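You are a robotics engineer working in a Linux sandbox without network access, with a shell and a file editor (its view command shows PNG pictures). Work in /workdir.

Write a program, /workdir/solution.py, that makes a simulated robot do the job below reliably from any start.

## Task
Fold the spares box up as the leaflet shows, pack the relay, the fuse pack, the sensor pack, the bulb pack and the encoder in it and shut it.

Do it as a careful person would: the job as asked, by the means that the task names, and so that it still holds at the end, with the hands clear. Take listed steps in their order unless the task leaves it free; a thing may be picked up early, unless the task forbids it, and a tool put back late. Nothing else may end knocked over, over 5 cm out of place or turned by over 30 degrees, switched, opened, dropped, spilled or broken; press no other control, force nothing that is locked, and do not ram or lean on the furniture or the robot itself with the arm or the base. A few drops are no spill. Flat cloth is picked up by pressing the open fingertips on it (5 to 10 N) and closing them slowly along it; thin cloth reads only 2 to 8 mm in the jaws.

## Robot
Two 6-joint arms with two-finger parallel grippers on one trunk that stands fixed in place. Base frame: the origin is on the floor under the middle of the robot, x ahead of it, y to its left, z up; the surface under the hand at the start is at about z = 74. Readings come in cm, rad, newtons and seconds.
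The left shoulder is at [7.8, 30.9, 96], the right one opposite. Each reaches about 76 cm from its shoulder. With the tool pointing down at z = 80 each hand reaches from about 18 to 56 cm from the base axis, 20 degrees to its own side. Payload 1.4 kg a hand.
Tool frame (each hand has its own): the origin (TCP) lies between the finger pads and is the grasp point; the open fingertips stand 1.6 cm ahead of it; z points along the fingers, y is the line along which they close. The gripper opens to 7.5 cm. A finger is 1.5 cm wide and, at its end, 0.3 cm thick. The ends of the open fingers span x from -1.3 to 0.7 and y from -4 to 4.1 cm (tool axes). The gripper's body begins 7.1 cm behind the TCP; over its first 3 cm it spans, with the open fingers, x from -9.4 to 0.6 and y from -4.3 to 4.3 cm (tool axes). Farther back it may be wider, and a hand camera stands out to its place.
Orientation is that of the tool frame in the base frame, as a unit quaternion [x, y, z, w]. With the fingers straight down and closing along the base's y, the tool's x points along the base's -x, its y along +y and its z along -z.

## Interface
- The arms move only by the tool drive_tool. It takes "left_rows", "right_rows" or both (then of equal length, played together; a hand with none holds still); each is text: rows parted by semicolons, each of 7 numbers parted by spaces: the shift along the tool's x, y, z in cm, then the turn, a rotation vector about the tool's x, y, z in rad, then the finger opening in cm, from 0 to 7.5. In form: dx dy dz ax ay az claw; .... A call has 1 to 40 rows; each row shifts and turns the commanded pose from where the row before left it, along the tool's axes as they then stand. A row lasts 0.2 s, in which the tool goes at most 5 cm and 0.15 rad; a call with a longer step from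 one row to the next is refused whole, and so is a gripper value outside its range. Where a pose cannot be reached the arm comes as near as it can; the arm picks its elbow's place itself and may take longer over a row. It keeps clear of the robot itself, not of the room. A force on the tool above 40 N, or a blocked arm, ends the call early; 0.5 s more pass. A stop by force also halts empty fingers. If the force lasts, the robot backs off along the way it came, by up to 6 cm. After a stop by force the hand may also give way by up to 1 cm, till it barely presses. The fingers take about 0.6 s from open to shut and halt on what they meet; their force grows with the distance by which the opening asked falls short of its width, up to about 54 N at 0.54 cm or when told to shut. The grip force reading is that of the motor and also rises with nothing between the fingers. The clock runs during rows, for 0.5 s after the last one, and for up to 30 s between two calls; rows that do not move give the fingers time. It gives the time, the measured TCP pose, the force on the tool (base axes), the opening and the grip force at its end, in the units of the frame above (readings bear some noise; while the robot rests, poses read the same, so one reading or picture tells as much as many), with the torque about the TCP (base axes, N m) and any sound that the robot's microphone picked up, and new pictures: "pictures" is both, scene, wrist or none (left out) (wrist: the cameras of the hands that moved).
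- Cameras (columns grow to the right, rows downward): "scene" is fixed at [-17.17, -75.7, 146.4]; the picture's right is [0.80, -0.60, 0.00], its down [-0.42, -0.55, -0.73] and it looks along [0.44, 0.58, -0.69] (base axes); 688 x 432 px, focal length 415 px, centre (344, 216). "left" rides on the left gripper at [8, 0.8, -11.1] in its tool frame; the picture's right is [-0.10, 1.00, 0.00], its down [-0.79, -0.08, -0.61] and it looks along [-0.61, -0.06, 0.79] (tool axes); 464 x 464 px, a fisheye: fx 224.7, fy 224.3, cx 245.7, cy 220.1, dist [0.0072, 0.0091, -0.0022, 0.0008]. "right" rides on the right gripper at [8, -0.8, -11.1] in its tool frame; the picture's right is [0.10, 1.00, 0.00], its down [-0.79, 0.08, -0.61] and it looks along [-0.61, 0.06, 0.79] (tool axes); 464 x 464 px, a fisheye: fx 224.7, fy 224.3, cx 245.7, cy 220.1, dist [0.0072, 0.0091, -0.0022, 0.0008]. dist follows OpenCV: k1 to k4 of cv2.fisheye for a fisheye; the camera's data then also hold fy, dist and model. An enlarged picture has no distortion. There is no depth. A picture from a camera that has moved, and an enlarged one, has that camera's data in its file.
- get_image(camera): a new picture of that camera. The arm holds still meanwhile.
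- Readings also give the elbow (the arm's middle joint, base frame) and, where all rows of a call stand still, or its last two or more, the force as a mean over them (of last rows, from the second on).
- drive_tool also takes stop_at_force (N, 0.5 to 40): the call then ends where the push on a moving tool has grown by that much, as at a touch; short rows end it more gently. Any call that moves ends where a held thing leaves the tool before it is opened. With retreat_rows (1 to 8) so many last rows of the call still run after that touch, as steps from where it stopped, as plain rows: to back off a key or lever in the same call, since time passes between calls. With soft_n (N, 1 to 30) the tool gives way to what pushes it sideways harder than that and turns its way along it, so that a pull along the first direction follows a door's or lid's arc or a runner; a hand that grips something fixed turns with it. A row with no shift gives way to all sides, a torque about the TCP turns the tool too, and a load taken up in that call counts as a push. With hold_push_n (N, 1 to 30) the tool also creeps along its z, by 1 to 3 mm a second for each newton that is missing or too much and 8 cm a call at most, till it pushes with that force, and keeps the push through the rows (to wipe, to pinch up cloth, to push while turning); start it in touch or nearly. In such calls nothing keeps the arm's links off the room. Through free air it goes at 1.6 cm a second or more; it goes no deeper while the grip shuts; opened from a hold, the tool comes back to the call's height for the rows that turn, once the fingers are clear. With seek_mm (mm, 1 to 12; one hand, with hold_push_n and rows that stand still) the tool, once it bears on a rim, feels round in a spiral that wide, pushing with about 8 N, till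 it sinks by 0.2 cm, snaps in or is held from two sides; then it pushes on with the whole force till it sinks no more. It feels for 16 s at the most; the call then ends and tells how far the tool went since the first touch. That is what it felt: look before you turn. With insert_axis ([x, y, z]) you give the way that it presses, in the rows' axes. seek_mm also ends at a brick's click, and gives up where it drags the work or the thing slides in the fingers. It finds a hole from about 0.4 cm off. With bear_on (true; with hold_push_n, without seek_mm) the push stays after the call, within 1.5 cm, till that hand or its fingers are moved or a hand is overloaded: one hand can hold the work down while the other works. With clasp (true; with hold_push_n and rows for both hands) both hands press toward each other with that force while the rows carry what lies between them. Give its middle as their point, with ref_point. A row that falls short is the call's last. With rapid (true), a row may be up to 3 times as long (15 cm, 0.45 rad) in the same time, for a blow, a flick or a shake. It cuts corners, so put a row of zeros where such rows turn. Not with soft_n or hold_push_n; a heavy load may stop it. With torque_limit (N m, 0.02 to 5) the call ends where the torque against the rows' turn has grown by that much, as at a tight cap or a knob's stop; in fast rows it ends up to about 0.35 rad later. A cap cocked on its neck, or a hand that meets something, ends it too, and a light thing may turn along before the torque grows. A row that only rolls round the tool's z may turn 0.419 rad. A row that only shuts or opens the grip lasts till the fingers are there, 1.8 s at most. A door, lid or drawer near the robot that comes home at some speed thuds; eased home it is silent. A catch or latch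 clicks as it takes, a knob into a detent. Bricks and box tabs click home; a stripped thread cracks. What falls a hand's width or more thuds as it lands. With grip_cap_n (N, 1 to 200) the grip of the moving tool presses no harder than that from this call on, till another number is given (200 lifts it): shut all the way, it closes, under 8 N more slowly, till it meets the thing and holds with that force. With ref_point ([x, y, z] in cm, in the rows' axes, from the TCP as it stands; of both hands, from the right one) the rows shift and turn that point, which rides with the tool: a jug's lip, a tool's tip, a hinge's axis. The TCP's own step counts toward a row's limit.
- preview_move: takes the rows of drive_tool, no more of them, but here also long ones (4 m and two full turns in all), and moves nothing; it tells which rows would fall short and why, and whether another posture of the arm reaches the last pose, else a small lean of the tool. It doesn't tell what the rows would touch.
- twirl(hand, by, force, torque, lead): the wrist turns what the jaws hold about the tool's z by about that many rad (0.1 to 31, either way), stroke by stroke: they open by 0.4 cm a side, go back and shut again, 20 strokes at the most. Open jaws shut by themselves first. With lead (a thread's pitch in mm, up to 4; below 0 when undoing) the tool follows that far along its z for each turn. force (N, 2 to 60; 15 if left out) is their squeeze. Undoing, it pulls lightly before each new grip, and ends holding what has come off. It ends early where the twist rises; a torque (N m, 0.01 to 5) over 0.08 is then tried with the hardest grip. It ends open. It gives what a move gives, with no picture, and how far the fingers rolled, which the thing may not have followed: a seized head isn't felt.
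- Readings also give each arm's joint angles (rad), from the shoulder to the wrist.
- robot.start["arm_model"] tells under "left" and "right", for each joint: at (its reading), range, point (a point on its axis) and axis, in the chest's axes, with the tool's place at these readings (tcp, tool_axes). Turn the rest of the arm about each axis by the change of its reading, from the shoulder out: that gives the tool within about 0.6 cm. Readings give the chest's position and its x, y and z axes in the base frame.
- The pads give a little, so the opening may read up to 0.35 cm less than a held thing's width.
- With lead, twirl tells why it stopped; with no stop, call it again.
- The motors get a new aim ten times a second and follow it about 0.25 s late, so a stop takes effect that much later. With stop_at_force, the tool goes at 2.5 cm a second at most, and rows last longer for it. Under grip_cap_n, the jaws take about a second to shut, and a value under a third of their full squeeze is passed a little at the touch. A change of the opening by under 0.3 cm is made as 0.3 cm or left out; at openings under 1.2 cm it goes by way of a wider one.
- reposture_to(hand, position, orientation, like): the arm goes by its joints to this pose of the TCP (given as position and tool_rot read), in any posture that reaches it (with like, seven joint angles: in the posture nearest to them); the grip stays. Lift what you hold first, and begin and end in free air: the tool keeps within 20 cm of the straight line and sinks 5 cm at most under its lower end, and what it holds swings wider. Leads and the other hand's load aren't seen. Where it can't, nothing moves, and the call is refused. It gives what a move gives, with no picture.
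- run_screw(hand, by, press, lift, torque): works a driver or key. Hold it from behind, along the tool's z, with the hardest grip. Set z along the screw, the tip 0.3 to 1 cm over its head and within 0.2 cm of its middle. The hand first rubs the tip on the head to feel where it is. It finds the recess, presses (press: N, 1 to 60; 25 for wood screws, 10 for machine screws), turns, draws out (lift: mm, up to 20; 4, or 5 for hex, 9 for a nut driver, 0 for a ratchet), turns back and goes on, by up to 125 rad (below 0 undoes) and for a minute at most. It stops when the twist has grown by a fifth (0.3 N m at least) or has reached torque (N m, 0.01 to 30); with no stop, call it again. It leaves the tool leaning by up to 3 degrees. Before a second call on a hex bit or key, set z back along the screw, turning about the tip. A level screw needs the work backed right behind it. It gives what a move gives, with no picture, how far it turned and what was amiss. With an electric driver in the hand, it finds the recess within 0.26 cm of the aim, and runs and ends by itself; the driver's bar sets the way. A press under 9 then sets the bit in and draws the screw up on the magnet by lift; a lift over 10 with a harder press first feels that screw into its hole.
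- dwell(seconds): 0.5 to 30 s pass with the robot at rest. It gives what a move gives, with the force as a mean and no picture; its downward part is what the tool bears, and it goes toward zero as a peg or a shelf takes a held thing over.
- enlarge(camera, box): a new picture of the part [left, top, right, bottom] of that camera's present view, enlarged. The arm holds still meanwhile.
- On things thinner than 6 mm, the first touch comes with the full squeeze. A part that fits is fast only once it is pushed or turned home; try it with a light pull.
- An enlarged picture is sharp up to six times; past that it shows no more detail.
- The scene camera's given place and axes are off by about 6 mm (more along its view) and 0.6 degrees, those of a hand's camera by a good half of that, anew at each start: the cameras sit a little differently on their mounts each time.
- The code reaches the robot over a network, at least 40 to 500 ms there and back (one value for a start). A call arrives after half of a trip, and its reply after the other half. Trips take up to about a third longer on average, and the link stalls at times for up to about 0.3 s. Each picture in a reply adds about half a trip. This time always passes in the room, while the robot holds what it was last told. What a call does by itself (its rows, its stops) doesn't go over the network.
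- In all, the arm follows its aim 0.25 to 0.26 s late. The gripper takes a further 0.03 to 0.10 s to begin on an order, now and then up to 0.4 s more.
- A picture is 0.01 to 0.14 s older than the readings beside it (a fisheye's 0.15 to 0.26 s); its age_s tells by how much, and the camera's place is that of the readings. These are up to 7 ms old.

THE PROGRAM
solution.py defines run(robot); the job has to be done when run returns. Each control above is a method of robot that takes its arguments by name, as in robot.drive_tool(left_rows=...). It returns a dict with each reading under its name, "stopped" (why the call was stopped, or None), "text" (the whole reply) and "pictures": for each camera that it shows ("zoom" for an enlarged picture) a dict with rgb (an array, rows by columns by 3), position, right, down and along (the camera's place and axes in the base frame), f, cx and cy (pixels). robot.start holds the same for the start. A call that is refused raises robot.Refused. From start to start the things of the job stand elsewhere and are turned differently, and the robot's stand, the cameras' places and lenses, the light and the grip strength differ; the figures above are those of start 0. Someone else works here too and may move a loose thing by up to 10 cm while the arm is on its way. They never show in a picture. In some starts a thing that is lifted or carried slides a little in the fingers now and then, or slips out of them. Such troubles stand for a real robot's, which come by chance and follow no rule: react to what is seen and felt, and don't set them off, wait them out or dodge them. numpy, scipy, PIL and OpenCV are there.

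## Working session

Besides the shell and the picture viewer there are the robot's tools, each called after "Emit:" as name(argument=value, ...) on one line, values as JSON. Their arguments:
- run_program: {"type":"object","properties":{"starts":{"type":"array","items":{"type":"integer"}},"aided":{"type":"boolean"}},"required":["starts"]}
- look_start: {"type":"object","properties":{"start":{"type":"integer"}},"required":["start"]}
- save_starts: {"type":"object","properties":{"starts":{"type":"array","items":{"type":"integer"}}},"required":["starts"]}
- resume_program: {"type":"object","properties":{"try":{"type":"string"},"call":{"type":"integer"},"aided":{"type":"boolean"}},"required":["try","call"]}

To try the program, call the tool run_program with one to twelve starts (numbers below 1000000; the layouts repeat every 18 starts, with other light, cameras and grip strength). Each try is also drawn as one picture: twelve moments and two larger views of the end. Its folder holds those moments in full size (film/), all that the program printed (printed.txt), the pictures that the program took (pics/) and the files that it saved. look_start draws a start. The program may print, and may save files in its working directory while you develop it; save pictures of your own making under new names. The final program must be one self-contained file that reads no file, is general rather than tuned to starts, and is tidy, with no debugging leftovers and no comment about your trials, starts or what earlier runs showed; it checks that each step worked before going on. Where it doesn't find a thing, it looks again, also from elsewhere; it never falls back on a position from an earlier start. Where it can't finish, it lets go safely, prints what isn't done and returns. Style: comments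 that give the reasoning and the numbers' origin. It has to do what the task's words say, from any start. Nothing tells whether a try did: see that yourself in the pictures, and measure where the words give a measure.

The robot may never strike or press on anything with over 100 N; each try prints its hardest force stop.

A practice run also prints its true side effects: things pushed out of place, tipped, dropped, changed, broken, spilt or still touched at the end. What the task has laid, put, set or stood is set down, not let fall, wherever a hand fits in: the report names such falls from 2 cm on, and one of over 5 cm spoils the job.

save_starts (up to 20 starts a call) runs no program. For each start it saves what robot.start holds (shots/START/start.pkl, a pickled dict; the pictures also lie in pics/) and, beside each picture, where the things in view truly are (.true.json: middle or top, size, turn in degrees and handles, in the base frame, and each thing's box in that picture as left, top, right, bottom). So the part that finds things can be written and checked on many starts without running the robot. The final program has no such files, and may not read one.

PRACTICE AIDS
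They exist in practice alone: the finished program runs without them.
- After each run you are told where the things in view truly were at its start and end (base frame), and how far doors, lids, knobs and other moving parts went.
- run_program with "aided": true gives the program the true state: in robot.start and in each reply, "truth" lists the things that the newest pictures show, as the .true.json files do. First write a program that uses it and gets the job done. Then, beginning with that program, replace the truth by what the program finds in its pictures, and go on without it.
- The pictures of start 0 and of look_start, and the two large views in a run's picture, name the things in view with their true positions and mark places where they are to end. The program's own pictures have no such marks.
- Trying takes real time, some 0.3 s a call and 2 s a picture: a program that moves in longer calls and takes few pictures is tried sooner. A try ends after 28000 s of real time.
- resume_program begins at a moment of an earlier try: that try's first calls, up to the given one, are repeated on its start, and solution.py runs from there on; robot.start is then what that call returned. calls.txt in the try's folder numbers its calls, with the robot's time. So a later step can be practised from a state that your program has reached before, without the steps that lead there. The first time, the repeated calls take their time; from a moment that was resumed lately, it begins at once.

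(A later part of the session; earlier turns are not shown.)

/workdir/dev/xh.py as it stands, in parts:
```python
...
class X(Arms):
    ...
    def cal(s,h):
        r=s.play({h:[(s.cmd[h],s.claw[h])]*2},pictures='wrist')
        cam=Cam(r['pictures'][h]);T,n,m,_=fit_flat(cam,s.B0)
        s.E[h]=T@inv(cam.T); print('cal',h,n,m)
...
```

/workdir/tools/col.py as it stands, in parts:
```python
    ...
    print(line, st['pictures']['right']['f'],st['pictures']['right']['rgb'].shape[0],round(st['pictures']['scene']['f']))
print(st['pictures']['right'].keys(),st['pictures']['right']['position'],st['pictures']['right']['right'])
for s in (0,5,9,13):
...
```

```bash
mkdir -p /workdir/src && cd /workdir/src && cat > a_geom.py <<'EOF'
import itertools

import cv2
import numpy as np
from scipy import ndimage
from scipy.optimize import least_squares
from scipy.spatial.transform import Rotation

# ---------------------------------------------------------------------------------------------------- geometry
# Lengths are in cm and angles in degrees, except joint angles (rad). Poses are 4 x 4 matrices, or stacks of them.
X, Y, Z = np.eye(3)
TABLE = 74.0
HANDS = ("left", "right")
OTHER = {"left": "right", "right": "left"}


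class Failed(Exception):
    """A step that can't be done, with what is amiss."""


def norm(v):
    return np.linalg.norm(v, axis=-1)


def unit(v):
    return np.asarray(v, float) / norm(v)[..., None]


def cos(deg):
    return np.cos(np.radians(deg))


def sin(deg):
    return np.sin(np.radians(deg))


def atan(y, x):
    return np.degrees(np.arctan2(y, x))


def turn(axis, deg):
    k = np.cross(np.eye(3), unit(axis)[..., None, :])
    deg = np.asarray(deg, float)[..., None, None]
    return np.eye(3) + sin(deg) * k + (1 - cos(deg)) * (k @ k)


def spin(rotvec):
    return Rotation.from_rotvec(rotvec).as_matrix()


def rotvec(R):
    return Rotation.from_matrix(R).as_rotvec()


def pose(R=np.eye(3), p=np.zeros(3)):
    T = np.zeros(np.broadcast_shapes(np.shape(R)[:-2], np.shape(p)[:-1]) + (4, 4))
    T[..., :3, :3], T[..., :3, 3], T[..., 3, 3] = R, p, 1
    return T


def rotate(R, v):
    return (R[..., :3, :3] @ np.asarray(v, float)[..., None])[..., 0]


def apply(T, p):
    return rotate(T, p) + T[..., :3, 3]


def inv(T):
    R = np.swapaxes(T[..., :3, :3], -1, -2)
    return pose(R, -rotate(R, T[..., :3, 3]))


def placed(R, at, point):
    """The pose with rotation R that puts its own `point` at `at`."""
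    return pose(R, np.asarray(at, float) - rotate(R, point))


def about(point, axis, deg):
    return placed(turn(axis, deg), point, point)


def blend(A, B, t):
    t = np.asarray(t, float)[..., None]
    return pose(A[:3, :3] @ spin(t * rotvec(A[:3, :3].T @ B[:3, :3])), A[:3, 3] + t * (B[:3, 3] - A[:3, 3]))


def frame(z, x):
    """The rotation with this z axis whose x axis is as near to `x` as can be."""
    z = unit(z)
    x = unit(x - z * (x * z).sum(-1, keepdims=True))
    return np.stack([x, np.cross(z, x), z + 0 * x], -1)


def raised(T, height):
    return pose(p=height * Z) @ T


def heading(T):
    return atan(T[..., 1, 0], T[..., 0, 0])


def wrapped(deg):
    return (deg + 180) % 360 - 180

EOF
cat > b_arm.py <<'EOF'

# ---------------------------------------------------------------------------------------------------- the arms
TIP = np.array([0.0, 0.0, 1.6])        # middle of the fingertips' ends, in the tool frame
OPEN = 7.5
# Balls (x, y, z, radius; tool frame) that wrap a finger, with y counted from its pad, and the rest of the hand.
FINGER = np.array([[-.3, .15, .9, .6], [-.7, .5, -.9, 1.1], [-.7, 1, -3.4, 1.3], [-3.2, 1, -3.6, 1.3],
                   [-.8, 1.2, -6, 1.5], [-4.2, 1.2, -5.8, 1.5], [-8, 1.2, -5.6, 1.5]])
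PALM = np.array([[-2, 2, -8.6, 2.7], [-2, -2, -8.6, 2.7], [-6.8, 2, -8.6, 2.7], [-6.8, -2, -8.6, 2.7],
                 [-4.4, 0, -13, 3.2], [-4.4, 0, -17, 3.4], [8.3, 0, -11.4, 1.7], [3.5, 0, -12.3, 1]])
TIPS = 4                               # the first four balls are the fingers' ends, which are meant to touch things


class Arm:
    """Kinematics of one arm, both as its motors read and, after calibration, as it truly stands."""
    # Upper arm, forearm, wrist link, shoulder offset, the forearm's built-in bend and the TCP as seen from the
    # wrist's cross: all as they follow from the joint axes in robot.start["arm_model"].
    UPPER, FORE, LINK, OFFSET, BEND = 26.4, 25.22, 7.4, 2.0, 0.2403
    TCP = np.array([4.4, 0.0, 16.63])
    # N m per rad of each joint's servo: a push F needs the aim to lie J'F / stiffness beyond the contact.
    STIFFNESS = np.array([80.0, 80, 80, 10, 10, 10])
    # Calibration: joint offsets, sag per cm of the hand's lever, shift and turn of the arm's foot and of the camera.
    # The spreads are what the robot's description allows (2 to 6 degrees at the hand, 3 mm at the camera).
    SPREAD = np.array([.04] * 6 + [0, 3e-4, 3e-4, 1.5e-3, 1e-3, 0] + [.3, .3, .5] + [.005] * 3 + [.35] * 3 + [.007] * 3) + 1e-9

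    def __init__(self, start, hand):
        model = start["arm_model"][hand]
        s = -1.0 if hand == "left" else 1.0
        self.sign, self.zero = np.array([s, 1, 1, 1, -s, s]), np.array([0, 0, 0, 0, np.pi / 2, 0])
        self.foot = np.array([*model["point"][0][:2], model["point"][1][2] + start["chest position"][2]])
        ends = np.array([self.joints(np.array(model["range"])[:, i]) for i in (0, 1)])
        self.low, self.high = ends.min(0), ends.max(0)
        self.mount = inv(self.read_pose(self.joints(start[hand + "_joint angles"]))) @ camera_pose(start["pictures"][hand])
        self.cal = np.zeros(24)

    def joints(self, reading):
        """The six real joints of a reading, whose third entry is always 0."""
        return (np.delete(np.asarray(reading, float), 2) - self.zero) * self.sign

    def chain(self, q):
        """The tool's pose, and a point and the axis of each joint."""
        q = np.moveaxis(np.asarray(q, float), -1, 0)[..., None]
        out, side = np.cos(q[0]) * X + np.sin(q[0]) * Y, np.cos(q[0]) * Y - np.sin(q[0]) * X
        way = lambda a: np.sin(a) * out + np.cos(a) * Z
        shoulder = self.foot + self.OFFSET * out
        elbow = shoulder + self.UPPER * way(q[1])
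        wrist = elbow + self.FORE * way(q[1] + q[2] - self.BEND)
        d, e = way(q[1] + q[2] + q[3]), way(q[1] + q[2] + q[3] + np.pi / 2)
        cross = wrist + self.LINK * d
        z, y = np.cos(q[4]) * d + np.sin(q[4]) * side, np.cos(q[4]) * side - np.sin(q[4]) * d
        R = np.stack([np.cos(q[5]) * e + np.sin(q[5]) * y, np.cos(q[5]) * y - np.sin(q[5]) * e, z], -1)
        return (pose(R, cross + R @ self.TCP), np.stack([self.foot + 0 * z, shoulder, elbow, wrist, cross, cross], -2),
                np.stack([Z + 0 * z, side, side, side, -e, z], -2))

    def read_pose(self, q):
        return self.chain(q)[0]

    def levers(self, q, point):
        """How far a point of the tool moves per rad of each joint."""
        T, points, axes = self.chain(q)
        return np.cross(axes, apply(T, point)[..., None, :] - points)

    def error(self, q):
        return self.cal[:6] + self.cal[6:12] * self.levers(q, PALM[4, :3])[..., 2]

    def shift(self):
        return placed(spin(self.cal[15:18]), self.foot + self.cal[12:15], self.foot)

    def true_pose(self, q):
        return self.shift() @ self.read_pose(q + self.error(q))

    def camera(self, q):
        return self.true_pose(q) @ self.mount @ pose(spin(self.cal[21:]), self.cal[18:21])

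    def solve(self, T):
        """The readings at which the tool truly stands at T (elbow up); out of reach, the elbow bends backward."""
        T = inv(self.shift()) @ T
        x, z = T[..., :3, 0], T[..., :3, 2]
        w = apply(T, -self.TCP) - self.foot
        yaw = np.arctan2(w[..., 1:2], w[..., :1])
        out, side = np.cos(yaw) * X + np.sin(yaw) * Y, np.cos(yaw) * Y - np.sin(yaw) * X
        dot = lambda a, b: (a * b).sum(-1, keepdims=True)
        swing, pitch = np.arcsin(np.clip(dot(z, side), -1, 1)), np.arctan2(dot(z, out), z[..., 2:]) % (2 * np.pi)
        d, e = np.sin(pitch) * out + np.cos(pitch) * Z, np.cos(pitch) * out - np.sin(pitch) * Z
        roll = np.arctan2(dot(x, np.cos(swing) * side - np.sin(swing) * d), dot(x, e))
        k = w - self.LINK * d - self.OFFSET * out
        c = (dot(k, k) - self.UPPER ** 2 - self.FORE ** 2) / (2 * self.UPPER * self.FORE)
        bend = np.where(c < 1, np.arccos(np.clip(c, -1, 1)), 1 - c)
        lift = np.arctan2(dot(k, out), k[..., 2:]) - np.arctan2(self.FORE * np.sin(bend), self.UPPER + self.FORE * np.cos(bend))
        q = np.concatenate([yaw, lift, bend + self.BEND, pitch - lift - bend - self.BEND, swing, roll], -1)
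        return q - self.error(q)

    def room(self, q):
        """Degrees left to the nearest joint stop; an elbow within 15 degrees of straight counts as at its stop."""
        return np.degrees(np.minimum(np.minimum(q - self.low, self.high - q).min(-1), q[..., 2] - self.BEND - .26))

    def give(self, q, force, point):
        """What to add to the aim so that this point of the tool pushes with this force."""
        return (self.levers(q, point) * np.asarray(force)[..., None, :]).sum(-1) / 100 / self.STIFFNESS

    def balls(self, q, opening):
        """Centres and radii of balls that wrap the hand and the arm."""
        T, p, axes = self.chain(q + self.error(q))
        hand = np.vstack([np.stack([FINGER, FINGER * [1, -1, 1, 1]], 1).reshape(-1, 4), PALM])
        apart = np.r_[np.tile([.5, -.5], len(FINGER)), np.zeros(len(PALM))][:, None] * Y
        local = hand[:, :3] + np.asarray(opening, float)[..., None, None] * apart
        shoulder, elbow, wrist, cross = (p[..., i, :] for i in range(1, 5))
        # The motor of the fifth joint stands out 6 cm along that joint's axis.
        arm = [cross + 6.3 * axes[..., 4, :], .4 * cross + .6 * wrist + 3.5 * axes[..., 4, :]]
        arm += [wrist + t * (elbow - wrist) for t in (0, .25, .5, .75, 1)] + [(elbow + shoulder) / 2]
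        centres = np.concatenate([apply(T[..., None, :, :], local), np.stack(arm, -2)], -2)
        return apply(self.shift(), centres), np.r_[hand[:, 3], 3.7, 3.2, 4, 4, 4, 4, 5, 4]

EOF
cat > c_box.py <<'EOF'

# ---------------------------------------------------------------------------------------------------- the box
# The blank, measured on pictures of it, in the box's own frame: x toward its right side, y toward the lid, z up from
# the middle of the card. Each panel: parent, a point on its crease, the crease's axis, and its outline when flat.
CARD = 0.3


def _mirrored(half):
    return half + [(-x, y) for x, y in half[::-1]]


PANELS = {
    "base": (None, (0, 0), X, _mirrored([(9.65, -8.16), (9.65, 8.16)])),
    "front": ("base", (0, -8.16), -X, _mirrored([(9.8, -12.95), (9.8, -8.16)])),
    "top": ("front", (0, -12.95), -X, _mirrored([(9.4, -13.63), (9.4, -12.95)])),
    "inner": ("top", (0, -13.63), -X, _mirrored([(9.1, -18.3), (9.4, -13.63)])),
    "back": ("base", (0, 8.16), X, _mirrored([(9.65, 8.16), (9.65, 13.0)])),
    "lid": ("back", (0, 13.0), X, _mirrored([(9.25, 13.0), (9.25, 28.32)])),
    "flap": ("lid", (0, 28.32), X, _mirrored([(8.7, 28.32), (7.55, 32.3)])),
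}
for _n, _s in (("right", 1), ("left", -1)):
    for _name, _parent, _point, _axis, _outline in (
            ("side", "base", (9.65, 0), -_s * Y, [(9.65, -7.82), (14.48, -7.82), (14.48, 7.82), (9.65, 7.82)]),
            ("front ear", _n + " side", (0, -7.82), -X,
             [(10, -13.75), (13.3, -13.75), (14.27, -11.75), (14.27, -7.82), (10, -7.82)]),
            ("back ear", _n + " side", (0, 7.82), X, [(10, 7.82), (14.27, 7.82), (14.27, 11.4), (13.3, 13.35), (10, 13.35)]),
            ("wing", "lid", (9.17, 0), -_s * Y,
             [(9.17, 13.65), (10, 13.85), (11.2, 14.8), (12.4, 16.4), (13.2, 18), (13.2, 26.15), (9.17, 27.7)]),
            ("tab", "inner", (0, -18.3), -X, [(3.8, -18.6), (6.85, -18.6), (7.05, -18.3), (3.6, -18.3)])):
        PANELS[_n + " " + _name] = (_parent, (_s * _point[0], _point[1]), _axis, [(_s * x, y) for x, y in _outline][::_s])
NAMES = list(PANELS)
PARENT = [NAMES.index(p[0] or "base") for p in PANELS.values()]
PIVOT = np.array([(*p[1], 0) for p in PANELS.values()], float)
AXIS = np.array([p[2] for p in PANELS.values()])
OUTLINE = [np.array(p[3], np.float32) for p in PANELS.values()]
CARRIES = np.eye(len(NAMES), dtype=bool)            # [a, b]: panel b swings with the crease of panel a
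for _k in range(len(NAMES) - 1, 0, -1):
    CARRIES[PARENT[_k]] |= CARRIES[_k]


def _inside(k, points):
    """How deep flat points lie inside the (convex) outline of panel k."""
    a = OUTLINE[k]
    along = unit(np.roll(a, -1, 0) - a)
    inward = np.c_[-along[:, 1], along[:, 0]]
    return (points[..., :2] @ inward.T - (a * inward).sum(1)).min(-1)


def _samples():
    """Points 0.6 cm apart round each panel (panel, place, outward normal, is it a cut edge), and some on its face."""
    rim, face = [], []
    for k, corners in enumerate(OUTLINE):
        for a, b in zip(corners, np.roll(corners, -1, 0)):
            count, normal = max(1, int(norm(b - a) / .6)), unit([b[1] - a[1], a[0] - b[0]])
            for p in a + (np.arange(count)[:, None] + .5) / count * (b - a):
                joined = any(_inside(j, p + .05 * normal) > 0 for j in range(len(NAMES)) if k == PARENT[j] or j == PARENT[k])
                rim.append((k, *p, 0, *normal, 0, not joined))
        grid = np.stack(np.meshgrid(np.arange(-14.4, 15, 1.6), np.arange(-18, 33, 1.6)), -1).reshape(-1, 2)
        face += [(k, *p, 0) for p in np.vstack([grid[_inside(k, grid) > 0], corners])]
    rim, face = np.array(rim), np.array(face)
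    return rim[:, 0].astype(int), rim[:, 1:4], rim[:, 4:7], rim[:, 7] > 0, face[:, 0].astype(int), face[:, 1:]


RIM_PANEL, RIM, RIM_NORMAL, RIM_CUT, FACE_PANEL, FACE = _samples()


class Box:
    """Where the box's base lies, and the angle of each crease (0 flat, 90 as in the finished box)."""

    def __init__(self, base, angles=None):
        self.base, self.angles = base, np.zeros(len(NAMES)) if angles is None else np.array(angles, float)

    def __getitem__(self, name):
        return self.angles[NAMES.index(name)]

    def bent(self, angles):
        return Box(self.base, [angles.get(n, a) for n, a in zip(NAMES, self.angles)])

    def moved(self, dx, dy, deg):
        return Box(pose(p=(dx, dy, 0)) @ about(self.base[:3, 3], Z, deg) @ self.base, self.angles)

    def panels(self):
        """For each panel, the pose that takes its flat outline to where it is now."""
        T = about(PIVOT, AXIS, self.angles)
        T[0] = self.base
        for k in range(1, len(NAMES)):
            T[k] = T[PARENT[k]] @ T[k]
        return T

    def point(self, name, flat):
        return apply(self.panels()[NAMES.index(name)], flat)

    def cloud(self, without=()):
        keep = ~np.isin(FACE_PANEL, [NAMES.index(n) for n in without])
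        return apply(self.panels()[FACE_PANEL[keep]], FACE[keep])

    def hit(self, eye, rays, margin=0.0):
        """[panel, ray]: the distance at which the ray from `eye` meets the panel; infinite if it misses."""
        far = np.full((len(NAMES), len(rays)), np.inf)
        for k, T in enumerate(self.panels()):
            o, d = apply(inv(T), eye), rays @ T[:3, :3]
            t = -o[2] / np.where(abs(d[:, 2]) < 1e-6, 1e-6, d[:, 2])
            met = (t > 0) & (_inside(k, o + t[:, None] * d) > -margin)
            far[k, met] = t[met]
        return far

EOF
cat > d_see.py <<'EOF'

# ---------------------------------------------------------------------------------------------------- pictures
def camera_pose(picture):
    u, _, v = np.linalg.svd(np.column_stack([picture["right"], picture["down"], picture["along"]]))
    return pose(u @ v, picture["position"])


def sample(image, px):
    px = np.asarray(px, np.float32)
    rows = px.reshape(-1, px.shape[-2], 2)
    return cv2.remap(image, rows[..., 0], rows[..., 1], cv2.INTER_LINEAR).reshape(px.shape[:-1] + image.shape[2:])


def warmth(rgb):
    """About +0.10 on card, -0.14 on the blue table and 0 on grey; the 60 keeps grain in the dark from counting."""
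    return (rgb[..., 0] - rgb[..., 2]) / (rgb.sum(-1) + 60)


class View:
    """A picture with its camera, and with what its colours say about card and table."""

    def __init__(self, picture, T=None):
        self.T = camera_pose(picture) if T is None else T
        self.focal = np.array([picture["f"], picture.get("fy", picture["f"])])
        self.centre = np.array([picture["cx"], picture["cy"]]) - .5
        self.lens = [*picture["dist"][::-1], 1] if picture.get("model") == "fisheye" else None
        rgb = cv2.GaussianBlur(np.asarray(picture["rgb"], np.float32), (0, 0), .7)
        table = warmth(rgb) < -.1
        if table.sum() > 1000:                       # the table's blue serves as the white balance
            rgb *= np.float32([78, 104, 133]) / np.median(rgb[table], 0)
        self.rgb, self.warm, self.light = rgb, warmth(rgb), rgb.mean(-1)
        card = np.clip((self.warm - .03) / .03, 0, 1) * (self.warm < .22) * (self.light < 225)
        self.blue = np.clip((-self.warm - .05) / .04, 0, 1)
        # Dark grey may be a finger or an arm in front of the card, so it says nothing; light grey is floor or leaflet.
        self.evidence = card - np.maximum(self.blue, .5 * (self.warm < .02) * (self.light > 115))
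        # A cut edge shows its flutes as a dark line on the card.
        closed = cv2.morphologyEx(self.light, cv2.MORPH_CLOSE, np.ones((9, 9), np.uint8))
        amid = cv2.blur(card.astype(np.float32), (11, 11)) > .7
        self.line = cv2.GaussianBlur(np.clip(1 - self.light / (closed + 1), 0, .5) * amid, (0, 0), 1.3)

    def pixel(self, points, T=None):
        d = apply(inv(self.T if T is None else T), points)
        if self.lens is None:
            return self.centre + self.focal * d[..., :2] / np.maximum(d[..., 2:], 1e-2)
        r = norm(d[..., :2])[..., None] + 1e-9
        angle = np.arctan2(r, d[..., 2:])
        return self.centre + self.focal * d[..., :2] / r * angle * np.polyval(self.lens, angle ** 2)

    def ray(self, px):
        m = (np.asarray(px, float) - self.centre) / self.focal
        depth = np.ones_like(m[..., :1])
        if self.lens is not None:
            angle = r = norm(m)[..., None] + 1e-9
            for _ in range(5):
                angle = r / np.polyval(self.lens, angle ** 2)
            m, depth = m / r * np.sin(angle), np.cos(angle)
        return rotate(self.T, unit(np.concatenate([m, depth], -1)))

    def edges(self, box):
        """The box's edges as they should show: those against the background, and cut edges against its own card."""
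        T = box.panels()[RIM_PANEL]
        p, out, up = apply(T, RIM), rotate(T, RIM_NORMAL), T[:, :3, 2]
        eye = self.T[:3, 3]
        facing = (unit(eye - p) * out).sum(1)
        px = self.pixel(p)
        along = self.pixel(p + .05 * np.cross(up, out)) - px
        n = unit(np.c_[along[:, 1], -along[:, 0]] + 1e-9)
        n *= np.sign(((self.pixel(p + .05 * out) - px) * n).sum(1) + 1e-9)[:, None]
        # Of the card's two faces, the one that reaches farther out in the picture makes the outline.
        face = np.sign(((self.pixel(p + .05 * up) - px) * n).sum(1)) * CARD / 2
        outer = self.pixel(p + face[:, None] * up)
        far = box.hit(eye, unit(p - eye))
        far[RIM_PANEL, np.arange(len(p))] = np.inf
        shown = (far.min(0) > norm(p - eye) - .5) & (sample(self.light, px) > 8)
        clear = np.all([np.isinf(box.hit(eye, self.ray(outer + k * n), .1)).all(0) for k in (3.5, 7)], 0)
        line = shown & ~clear & RIM_CUT & (facing > .25) & (apply(inv(box.base), p)[:, 2] > 1)
        index = np.flatnonzero(shown & clear | line)
        flat = RIM[index] + (face * ~line)[index, None] * Z
        return index, flat, n[index], line[index], norm(along)[index] * .6 / .05

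    def agreement(self, box, lines=False):
        """Card-coloured pixels inside the box's outline less the table-coloured ones, and dark lines at its cut edges."""
        px = self.pixel(apply(box.panels()[RIM_PANEL], RIM))
        mask = np.zeros(self.light.shape, np.uint8)
        for k in range(len(NAMES)):
            cv2.fillPoly(mask, [np.clip(px[RIM_PANEL == k] * 8, -4e4, 4e4).astype(np.int32)], 1, shift=3)
        score = self.evidence[mask > 0].sum()
        if lines:
            index, _, _, line, length = self.edges(box)
            # A cut edge darkens the line picture by about 0.2, bare card by 0.02; it weighs as a band 5 pixels wide.
            score += 25 * ((sample(self.line, px[index]) - .06) * length)[line].sum() if len(index) else 0
        return score

    def match(self, box, reach):
        """For each expected edge point, the pixel of the likeliest real edge within `reach` pixels across it."""
        index, flat, n, line, _ = self.edges(box)
        if len(index) < 10:
            return index[:0], flat[:0], n[:0], n[:0], 0
        px = self.pixel(apply(box.panels()[RIM_PANEL[index]], flat))
        steps = np.arange(-reach - 3, reach + 3.01, .5)
        path = px[:, None] + steps[:, None] * n[:, None]
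        warm, evidence, dark = sample(self.warm, path), sample(self.evidence, path), sample(self.line, path)
        border = (warm[:, 4:-8] - warm[:, 8:-4]) * (evidence[:, :-12] > .3) * (evidence[:, 12:] < -.3)
        strength = np.where(line[:, None], dark[:, 6:-6] - .04, border) * np.exp(-.3 * (steps[6:-6] / reach) ** 2)
        best = strength.argmax(1)
        rows, mid = np.arange(len(best)), np.clip(best, 1, strength.shape[1] - 2)
        before, peak, after = (strength[rows, mid + k] for k in (-1, 0, 1))
        offset = steps[6:-6][best] + .5 * np.clip(.5 * (before - after) / np.minimum(before - 2 * peak + after, -1e-6), -.5, .5)
        found = (peak > .04) & (best == mid)
        # An outline point counts as refuted where the picture shows only card, or only table, on both sides of it.
        inner, outer = evidence[:, len(steps) // 2 - 6], evidence[:, len(steps) // 2 + 6]
        refuted = ~line & ~found & ((inner < -.5) | (outer > .5))
        return index[found], flat[found], n[found], (px + offset[:, None] * n)[found], refuted.sum()


def search(view, box, slack, ranges):
    """Coarse fit: shift the box by up to about `slack` cm and swing the named creases through their ranges."""
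    for step in (slack / 2, slack / 4, slack / 8):
        for _ in range(12 if step > .1 else 0):
            tries = [box] + [box.moved(*(s * step * e * [1, 1, 3])) for e in np.eye(3) for s in (1, -1)]
            best = max(tries, key=view.agreement)
            if best is box:
                break
            box = best
        for name, (low, high) in ranges.items():
            box = max([box] + [box.bent({name: a}) for a in np.arange(low, high + 1, 3)], key=lambda b: view.agreement(b, True))
        ranges = {name: (max(low, box[name] - 12), min(high, box[name] + 12)) for name, (low, high) in ranges.items()}
    return box


def refine(view, box, lift, spread, reaches=(10, 6, 4, 3)):
    """Fine fit to the edges. `lift` (cm) and `spread` (degrees, for each crease) say how far the box may seem to be
    off the table and its creases off their known angles. Returns the box, the edge points that agree with it and
    the number that don't."""
    known = box.angles
    weight = 1 / np.r_[5, 5, lift, lift * 2, lift * 2, 15, spread[1:]] ** 2
    for reach in reaches:
        index, flat, n, seen, refuted = view.match(box, reach)
        if len(index) < 15:
            return box, None, refuted
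        for _ in range(3):
            T = box.panels()
            p = apply(T[RIM_PANEL[index]], flat)
            miss = ((view.pixel(p) - seen) * n).sum(1)
            slope = np.stack([((view.pixel(p + .01 * e) - seen) * n).sum(1) - miss for e in np.eye(3)], 1) / .01
            axes = np.vstack([np.eye(3), rotate(T, AXIS)[1:]])
            pivots = np.vstack([np.tile(T[0, :3, 3], (3, 1)), apply(T, PIVOT)[1:]])
            swings = (np.cross(axes, p[:, None] - pivots) * slope[:, None]).sum(-1) * np.radians(1)
            J = np.c_[slope, swings * np.vstack([np.ones((3, len(p))), CARRIES[1:, RIM_PANEL[index]]]).T]
            # Neighbouring points share their errors, so each counts as good to 2 pixels only.
            w = .25 / (1 + (3 * miss / reach) ** 2) ** 2
            off = np.r_[0, 0, T[0, 2, 3] - TABLE - CARD / 2, np.degrees([-T[0, 1, 2], T[0, 0, 2]]), 0, (box.angles - known)[1:]]
            x = -np.linalg.solve(J.T @ (J * w[:, None]) + np.diag(weight), J.T @ (w * miss) + weight * off)
            box = Box(pose(spin(np.radians(x[3:6])) @ T[0, :3, :3], T[0, :3, 3] + x[:3]), box.angles + np.r_[0, x[6:]])
    good = abs(miss) < 1.5
    return box, (index[good], flat[good], n[good], seen[good]), refuted + (~good).sum()


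# The table is mapped in cells of 0.5 cm, over all that the arms can reach.
CELL, CORNER = 0.5, np.array([-10.0, -90.0])
GRID = np.stack([*np.meshgrid(*(c + CELL * np.arange(n) for c, n in zip(CORNER, (220, 320))), indexing="ij"),
                 np.full((220, 320), TABLE)], -1)


def lookup(field, points):
    cell = np.clip(np.round((points[..., :2] - CORNER) / CELL).astype(int), 0, np.array(field.shape) - 1)
    return field[cell[..., 0], cell[..., 1]]


def find_blank(views):
    """The flat blank: where its shape covers the most card and the least table, tried every cm and 4 degrees."""
    seen = sum(sample(v.evidence, v.pixel(GRID[::2, ::2])) for v in views).astype(np.float32)
    best = -np.inf
    for yaw in range(0, 360, 4):
        shape = np.zeros((73, 73), np.float32)
        for corners in OUTLINE:
            cv2.fillPoly(shape, [((corners @ turn(Z, yaw)[:2, :2].T + 36)[:, ::-1] * 8).astype(np.int32)], 1, shift=3)
        # Card just outside the outline speaks against a place, too.
        score = cv2.filter2D(seen, -1, 2 * shape - cv2.dilate(shape, np.ones((5, 5))), borderType=cv2.BORDER_CONSTANT)
        cell = np.unravel_index(score.argmax(), score.shape)
        if score[cell] > best:
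            best, box = score[cell], Box(pose(turn(Z, yaw), GRID[::2, ::2][cell] + CARD / 2 * Z))
    return box, best

EOF
cd /workdir && cat > tools/common.py <<'EOF'
import sys,json,glob,pickle,time,numpy as np,cv2
np.set_printoptions(precision=2,suppress=True,linewidth=200)
def load_src(*names):
    g={}
    for n in names:
        f=glob.glob('/workdir/src/'+n+'*.py')[0]
        exec(compile(open(f).read(),f,'exec'),g)
    return g
def pic(path):
    d=json.load(open(path[:-4]+'.json'));d['rgb']=cv2.imread(path)[...,::-1].copy();return d
def sheet(ims,cols,path,scale=1):
    ims=[cv2.resize(i,None,fx=scale,fy=scale,interpolation=cv2.INTER_AREA) if scale!=1 else i for i in ims]
    h=max(i.shape[0] for i in ims);w=max(i.shape[1] for i in ims)
    W=np.zeros((h*((len(ims)+cols-1)//cols),w*cols,3),np.uint8)
    for k,i in enumerate(ims): W[k//cols*h:k//cols*h+i.shape[0],k%cols*w:k%cols*w+i.shape[1]]=i
    cv2.imwrite(path,W[...,::-1])
def truth0(s):
    T={}
    for c in ['scene','left','right']:
        for t in json.load(open(f'/workdir/shots/{s}/pics/000_{c}.true.json'))['things']: T.setdefault(t['name'],t)
    return T
def start(s): return pickle.load(open(f'/workdir/shots/{s}/start.pkl','rb'))
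EOF
cat > tools/t1.py <<'EOF'
from common import *
globals().update(load_src('a','b','c','d'))
for s in range(18):
    st=start(s);T=truth0(s)['spares box'];t0=time.time()
    V=[View(p) for p in st['pictures'].values()]
    b,sc=find_blank(V);t1=time.time()
    b2=search(V[0],b,3,{});b2,h,bad=refine(V[0],b2,1,np.full(len(NAMES),.01))
    print(s,b.base[:2,3]-T['centre'][:2],'%.0f %.0f'%(wrapped(heading(b.base)-T['yaw']),sc),b2.base[:3,3]-T['centre'],'%.1f'%wrapped(heading(b2.base)-T['yaw']),h and len(h[0]),bad,'%.2f %.2f'%(t1-t0,time.time()-t1))
a=Arm(st,'left');a.cal=np.random.randn(24)*a.SPREAD
q=a.joints(st['left_joint angles'])+np.random.randn(5,6)*.2
print(np.degrees(abs(a.solve(a.true_pose(q))-q).max()),a.room(q),a.balls(q,np.ones(5))[0].shape,len(RIM),len(FACE),np.degrees(a.low),np.degrees(a.high))
EOF
python3 tools/t1.py
```

```text
0 [0.1 0. ] 0 2955 [ 0.03 -0.58 -0.42] -0.4 155 0 0.39 0.10
1 [0.2 0.2] -1 4121 [-0.17  0.23 -0.31] 0.0 250 1 0.41 0.12
2 [-0.9  0. ] 3 3162 [ 0.6  -0.01 -0.25] -0.5 223 1 0.37 0.12
3 [ 1.1 -0.7] -3 4083 [ 0.42  0.76 -0.04] 1.1 198 0 0.36 0.13
4 [-0.2  0.6] 1 3580 [-0.56  0.83 -0.03] 0.5 248 1 0.37 0.11
5 [-0.7  0.3] 3 3782 [0.91 0.9  0.5 ] 0.3 244 1 0.36 0.14
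6 [-0.3  0.2] -1 4212 [-0.94 -0.58 -0.44] -0.0 248 0 0.36 0.13
7 [0.9 0.5] -3 3378 [-0.68  1.5   0.41] 0.1 160 1 0.36 0.13
8 [-0.7 -0.2] 2 4071 [-0.49 -0.61 -0.34] 0.3 242 0 0.36 0.12
9 [ 1.2 -0.6] -1 3760 [-1.4   0.04  0.39] 0.6 205 1 0.35 0.13
10 [-1.5  2. ] 0 3197 [-2.43  1.67 -0.27] 1.2 251 1 0.36 0.11
11 [-0.3  0.5] 2 3674 [ 0.12  0.28 -0.49] -0.3 227 0 0.35 0.11
12 [-0.9 -0.6] 0 3886 [-0.77 -1.45  0.05] 0.0 240 4 0.37 0.10
13 [0.9 0.6] -4 2931 [ 1.19 -0.42 -0.29] 0.8 203 1 0.36 0.12
14 [1.5 0.2] 3 3492 [2.95 0.09 0.47] -0.1 148 2 0.35 0.12
15 [1.1 0.5] 2 3252 [-0.71  0.82 -0.07] -0.1 175 0 0.36 0.13
16 [-0.1 -0.8] 2 3992 [ 0.12 -0.76 -0.97] 0.0 188 0 0.36 0.12
17 [1.1 2.5] 2 3687 [-0.4   0.08  0.92] 0.3 206 0 0.36 0.12
0.010551930449735085 [24.34 21.58 -4.13  5.68 13.64] (5, 30, 3) 970 592 [-173.  -88.    2.  -88.  -88. -118.] [148. 118. 175.  88.  88. 118.]
```

```bash
cd /workdir && ls && cat build.sh && cat src/a_geom.py src/b_arm.py
```

```text
build.sh
dev
pics
runs
shots
solution.py
src
start0
tools
#!/bin/bash
cd /workdir; cat "$@" > solution.py; python3 -c "import ast;ast.parse(open('solution.py').read())"
import itertools

import cv2
import numpy as np
from scipy import ndimage
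from scipy.optimize import least_squares
from scipy.spatial.transform import Rotation

# ---------------------------------------------------------------------------------------------------- geometry
# Lengths are in cm and angles in degrees, except joint angles (rad). Poses are 4 x 4 matrices, or stacks of them.
X, Y, Z = np.eye(3)
TABLE = 74.0
HANDS = ("left", "right")
OTHER = {"left": "right", "right": "left"}


class Failed(Exception):
    """A step that can't be done, with what is amiss."""


def norm(v):
    return np.linalg.norm(v, axis=-1)


def unit(v):
    return np.asarray(v, float) / norm(v)[..., None]


def cos(deg):
    return np.cos(np.radians(deg))


def sin(deg):
    return np.sin(np.radians(deg))


def atan(y, x):
    return np.degrees(np.arctan2(y, x))


def turn(axis, deg):
    k = np.cross(np.eye(3), unit(axis)[..., None, :])
    deg = np.asarray(deg, float)[..., None, None]
    return np.eye(3) + sin(deg) * k + (1 - cos(deg)) * (k @ k)


def spin(rotvec):
    return Rotation.from_rotvec(rotvec).as_matrix()


def rotvec(R):
    return Rotation.from_matrix(R).as_rotvec()


def pose(R=np.eye(3), p=np.zeros(3)):
    T = np.zeros(np.broadcast_shapes(np.shape(R)[:-2], np.shape(p)[:-1]) + (4, 4))
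    T[..., :3, :3], T[..., :3, 3], T[..., 3, 3] = R, p, 1
    return T


def rotate(R, v):
    return (R[..., :3, :3] @ np.asarray(v, float)[..., None])[..., 0]


def apply(T, p):
    return rotate(T, p) + T[..., :3, 3]


def inv(T):
    R = np.swapaxes(T[..., :3, :3], -1, -2)
    return pose(R, -rotate(R, T[..., :3, 3]))


def placed(R, at, point):
    """The pose with rotation R that puts its own `point` at `at`."""
    return pose(R, np.asarray(at, float) - rotate(R, point))


def about(point, axis, deg):
    return placed(turn(axis, deg), point, point)


def blend(A, B, t):
    t = np.asarray(t, float)[..., None]
    return pose(A[:3, :3] @ spin(t * rotvec(A[:3, :3].T @ B[:3, :3])), A[:3, 3] + t * (B[:3, 3] - A[:3, 3]))


def frame(z, x):
    """The rotation with this z axis whose x axis is as near to `x` as can be."""
    z = unit(z)
    x = unit(x - z * (x * z).sum(-1, keepdims=True))
    return np.stack([x, np.cross(z, x), z + 0 * x], -1)


def raised(T, height):
    return pose(p=height * Z) @ T


def heading(T):
    return atan(T[..., 1, 0], T[..., 0, 0])


def wrapped(deg):
    return (deg + 180) % 360 - 180


# ---------------------------------------------------------------------------------------------------- the arms
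TIP = np.array([0.0, 0.0, 1.6])        # middle of the fingertips' ends, in the tool frame
OPEN = 7.5
# Balls (x, y, z, radius; tool frame) that wrap a finger, with y counted from its pad, and the rest of the hand.
FINGER = np.array([[-.3, .15, .9, .6], [-.7, .5, -.9, 1.1], [-.7, 1, -3.4, 1.3], [-3.2, 1, -3.6, 1.3],
                   [-.8, 1.2, -6, 1.5], [-4.2, 1.2, -5.8, 1.5], [-8, 1.2, -5.6, 1.5]])
PALM = np.array([[-2, 2, -8.6, 2.7], [-2, -2, -8.6, 2.7], [-6.8, 2, -8.6, 2.7], [-6.8, -2, -8.6, 2.7],
                 [-4.4, 0, -13, 3.2], [-4.4, 0, -17, 3.4], [8.3, 0, -11.4, 1.7], [3.5, 0, -12.3, 1]])
TIPS = 4                               # the first four balls are the fingers' ends, which are meant to touch things


class Arm:
    """Kinematics of one arm, both as its motors read and, after calibration, as it truly stands."""
    # Upper arm, forearm, wrist link, shoulder offset, the forearm's built-in bend and the TCP as seen from the
    # wrist's cross: all as they follow from the joint axes in robot.start["arm_model"].
    UPPER, FORE, LINK, OFFSET, BEND = 26.4, 25.22, 7.4, 2.0, 0.2403
    TCP = np.array([4.4, 0.0, 16.63])
    # N m per rad of each joint's servo: a push F needs the aim to lie J'F / stiffness beyond the contact.
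    STIFFNESS = np.array([80.0, 80, 80, 10, 10, 10])
    # Calibration: joint offsets, sag per cm of the hand's lever, shift and turn of the arm's foot and of the camera.
    # The spreads are what the robot's description allows (2 to 6 degrees at the hand, 3 mm at the camera).
    SPREAD = np.array([.04] * 6 + [0, 3e-4, 3e-4, 1.5e-3, 1e-3, 0] + [.3, .3, .5] + [.005] * 3 + [.35] * 3 + [.007] * 3) + 1e-9

    def __init__(self, start, hand):
        model = start["arm_model"][hand]
        s = -1.0 if hand == "left" else 1.0
        self.sign, self.zero = np.array([s, 1, 1, 1, -s, s]), np.array([0, 0, 0, 0, np.pi / 2, 0])
        self.foot = np.array([*model["point"][0][:2], model["point"][1][2] + start["chest position"][2]])
        ends = np.array([self.joints(np.array(model["range"])[:, i]) for i in (0, 1)])
        self.low, self.high = ends.min(0), ends.max(0)
        self.mount = inv(self.read_pose(self.joints(start[hand + "_joint angles"]))) @ camera_pose(start["pictures"][hand])
        self.cal = np.zeros(24)

    def joints(self, reading):
        """The six real joints of a reading, whose third entry is always 0."""
        return (np.delete(np.asarray(reading, float), 2) - self.zero) * self.sign

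    def chain(self, q):
        """The tool's pose, and a point and the axis of each joint."""
        q = np.moveaxis(np.asarray(q, float), -1, 0)[..., None]
        out, side = np.cos(q[0]) * X + np.sin(q[0]) * Y, np.cos(q[0]) * Y - np.sin(q[0]) * X
        way = lambda a: np.sin(a) * out + np.cos(a) * Z
        shoulder = self.foot + self.OFFSET * out
        elbow = shoulder + self.UPPER * way(q[1])
        wrist = elbow + self.FORE * way(q[1] + q[2] - self.BEND)
        d, e = way(q[1] + q[2] + q[3]), way(q[1] + q[2] + q[3] + np.pi / 2)
        cross = wrist + self.LINK * d
        z, y = np.cos(q[4]) * d + np.sin(q[4]) * side, np.cos(q[4]) * side - np.sin(q[4]) * d
        R = np.stack([np.cos(q[5]) * e + np.sin(q[5]) * y, np.cos(q[5]) * y - np.sin(q[5]) * e, z], -1)
        return (pose(R, cross + R @ self.TCP), np.stack([self.foot + 0 * z, shoulder, elbow, wrist, cross, cross], -2),
                np.stack([Z + 0 * z, side, side, side, -e, z], -2))

    def read_pose(self, q):
        return self.chain(q)[0]

    def levers(self, q, point):
        """How far a point of the tool moves per rad of each joint."""
        T, points, axes = self.chain(q)
        return np.cross(axes, apply(T, point)[..., None, :] - points)

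    def error(self, q):
        return self.cal[:6] + self.cal[6:12] * self.levers(q, PALM[4, :3])[..., 2]

    def shift(self):
        return placed(spin(self.cal[15:18]), self.foot + self.cal[12:15], self.foot)

    def true_pose(self, q):
        return self.shift() @ self.read_pose(q + self.error(q))

    def camera(self, q):
        return self.true_pose(q) @ self.mount @ pose(spin(self.cal[21:]), self.cal[18:21])

    def solve(self, T):
        """The readings at which the tool truly stands at T (elbow up); out of reach, the elbow bends backward."""
        T = inv(self.shift()) @ T
        x, z = T[..., :3, 0], T[..., :3, 2]
        w = apply(T, -self.TCP) - self.foot
        yaw = np.arctan2(w[..., 1:2], w[..., :1])
        out, side = np.cos(yaw) * X + np.sin(yaw) * Y, np.cos(yaw) * Y - np.sin(yaw) * X
        dot = lambda a, b: (a * b).sum(-1, keepdims=True)
        swing, pitch = np.arcsin(np.clip(dot(z, side), -1, 1)), np.arctan2(dot(z, out), z[..., 2:]) % (2 * np.pi)
        d, e = np.sin(pitch) * out + np.cos(pitch) * Z, np.cos(pitch) * out - np.sin(pitch) * Z
        roll = np.arctan2(dot(x, np.cos(swing) * side - np.sin(swing) * d), dot(x, e))
        k = w - self.LINK * d - self.OFFSET * out
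        c = (dot(k, k) - self.UPPER ** 2 - self.FORE ** 2) / (2 * self.UPPER * self.FORE)
        bend = np.where(c < 1, np.arccos(np.clip(c, -1, 1)), 1 - c)
        lift = np.arctan2(dot(k, out), k[..., 2:]) - np.arctan2(self.FORE * np.sin(bend), self.UPPER + self.FORE * np.cos(bend))
        q = np.concatenate([yaw, lift, bend + self.BEND, pitch - lift - bend - self.BEND, swing, roll], -1)
        return q - self.error(q)

    def room(self, q):
        """Degrees left to the nearest joint stop; an elbow within 15 degrees of straight counts as at its stop."""
        return np.degrees(np.minimum(np.minimum(q - self.low, self.high - q).min(-1), q[..., 2] - self.BEND - .26))

    def give(self, q, force, point):
        """What to add to the aim so that this point of the tool pushes with this force."""
        return (self.levers(q, point) * np.asarray(force)[..., None, :]).sum(-1) / 100 / self.STIFFNESS

    def balls(self, q, opening):
        """Centres and radii of balls that wrap the hand and the arm."""
        T, p, axes = self.chain(q + self.error(q))
        hand = np.vstack([np.stack([FINGER, FINGER * [1, -1, 1, 1]], 1).reshape(-1, 4), PALM])
        apart = np.r_[np.tile([.5, -.5], len(FINGER)), np.zeros(len(PALM))][:, None] * Y
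        local = hand[:, :3] + np.asarray(opening, float)[..., None, None] * apart
        shoulder, elbow, wrist, cross = (p[..., i, :] for i in range(1, 5))
        # The motor of the fifth joint stands out 6 cm along that joint's axis.
        arm = [cross + 6.3 * axes[..., 4, :], .4 * cross + .6 * wrist + 3.5 * axes[..., 4, :]]
        arm += [wrist + t * (elbow - wrist) for t in (0, .25, .5, .75, 1)] + [(elbow + shoulder) / 2]
        centres = np.concatenate([apply(T[..., None, :, :], local), np.stack(arm, -2)], -2)
        return apply(self.shift(), centres), np.r_[hand[:, 3], 3.7, 3.2, 4, 4, 4, 4, 5, 4]
```

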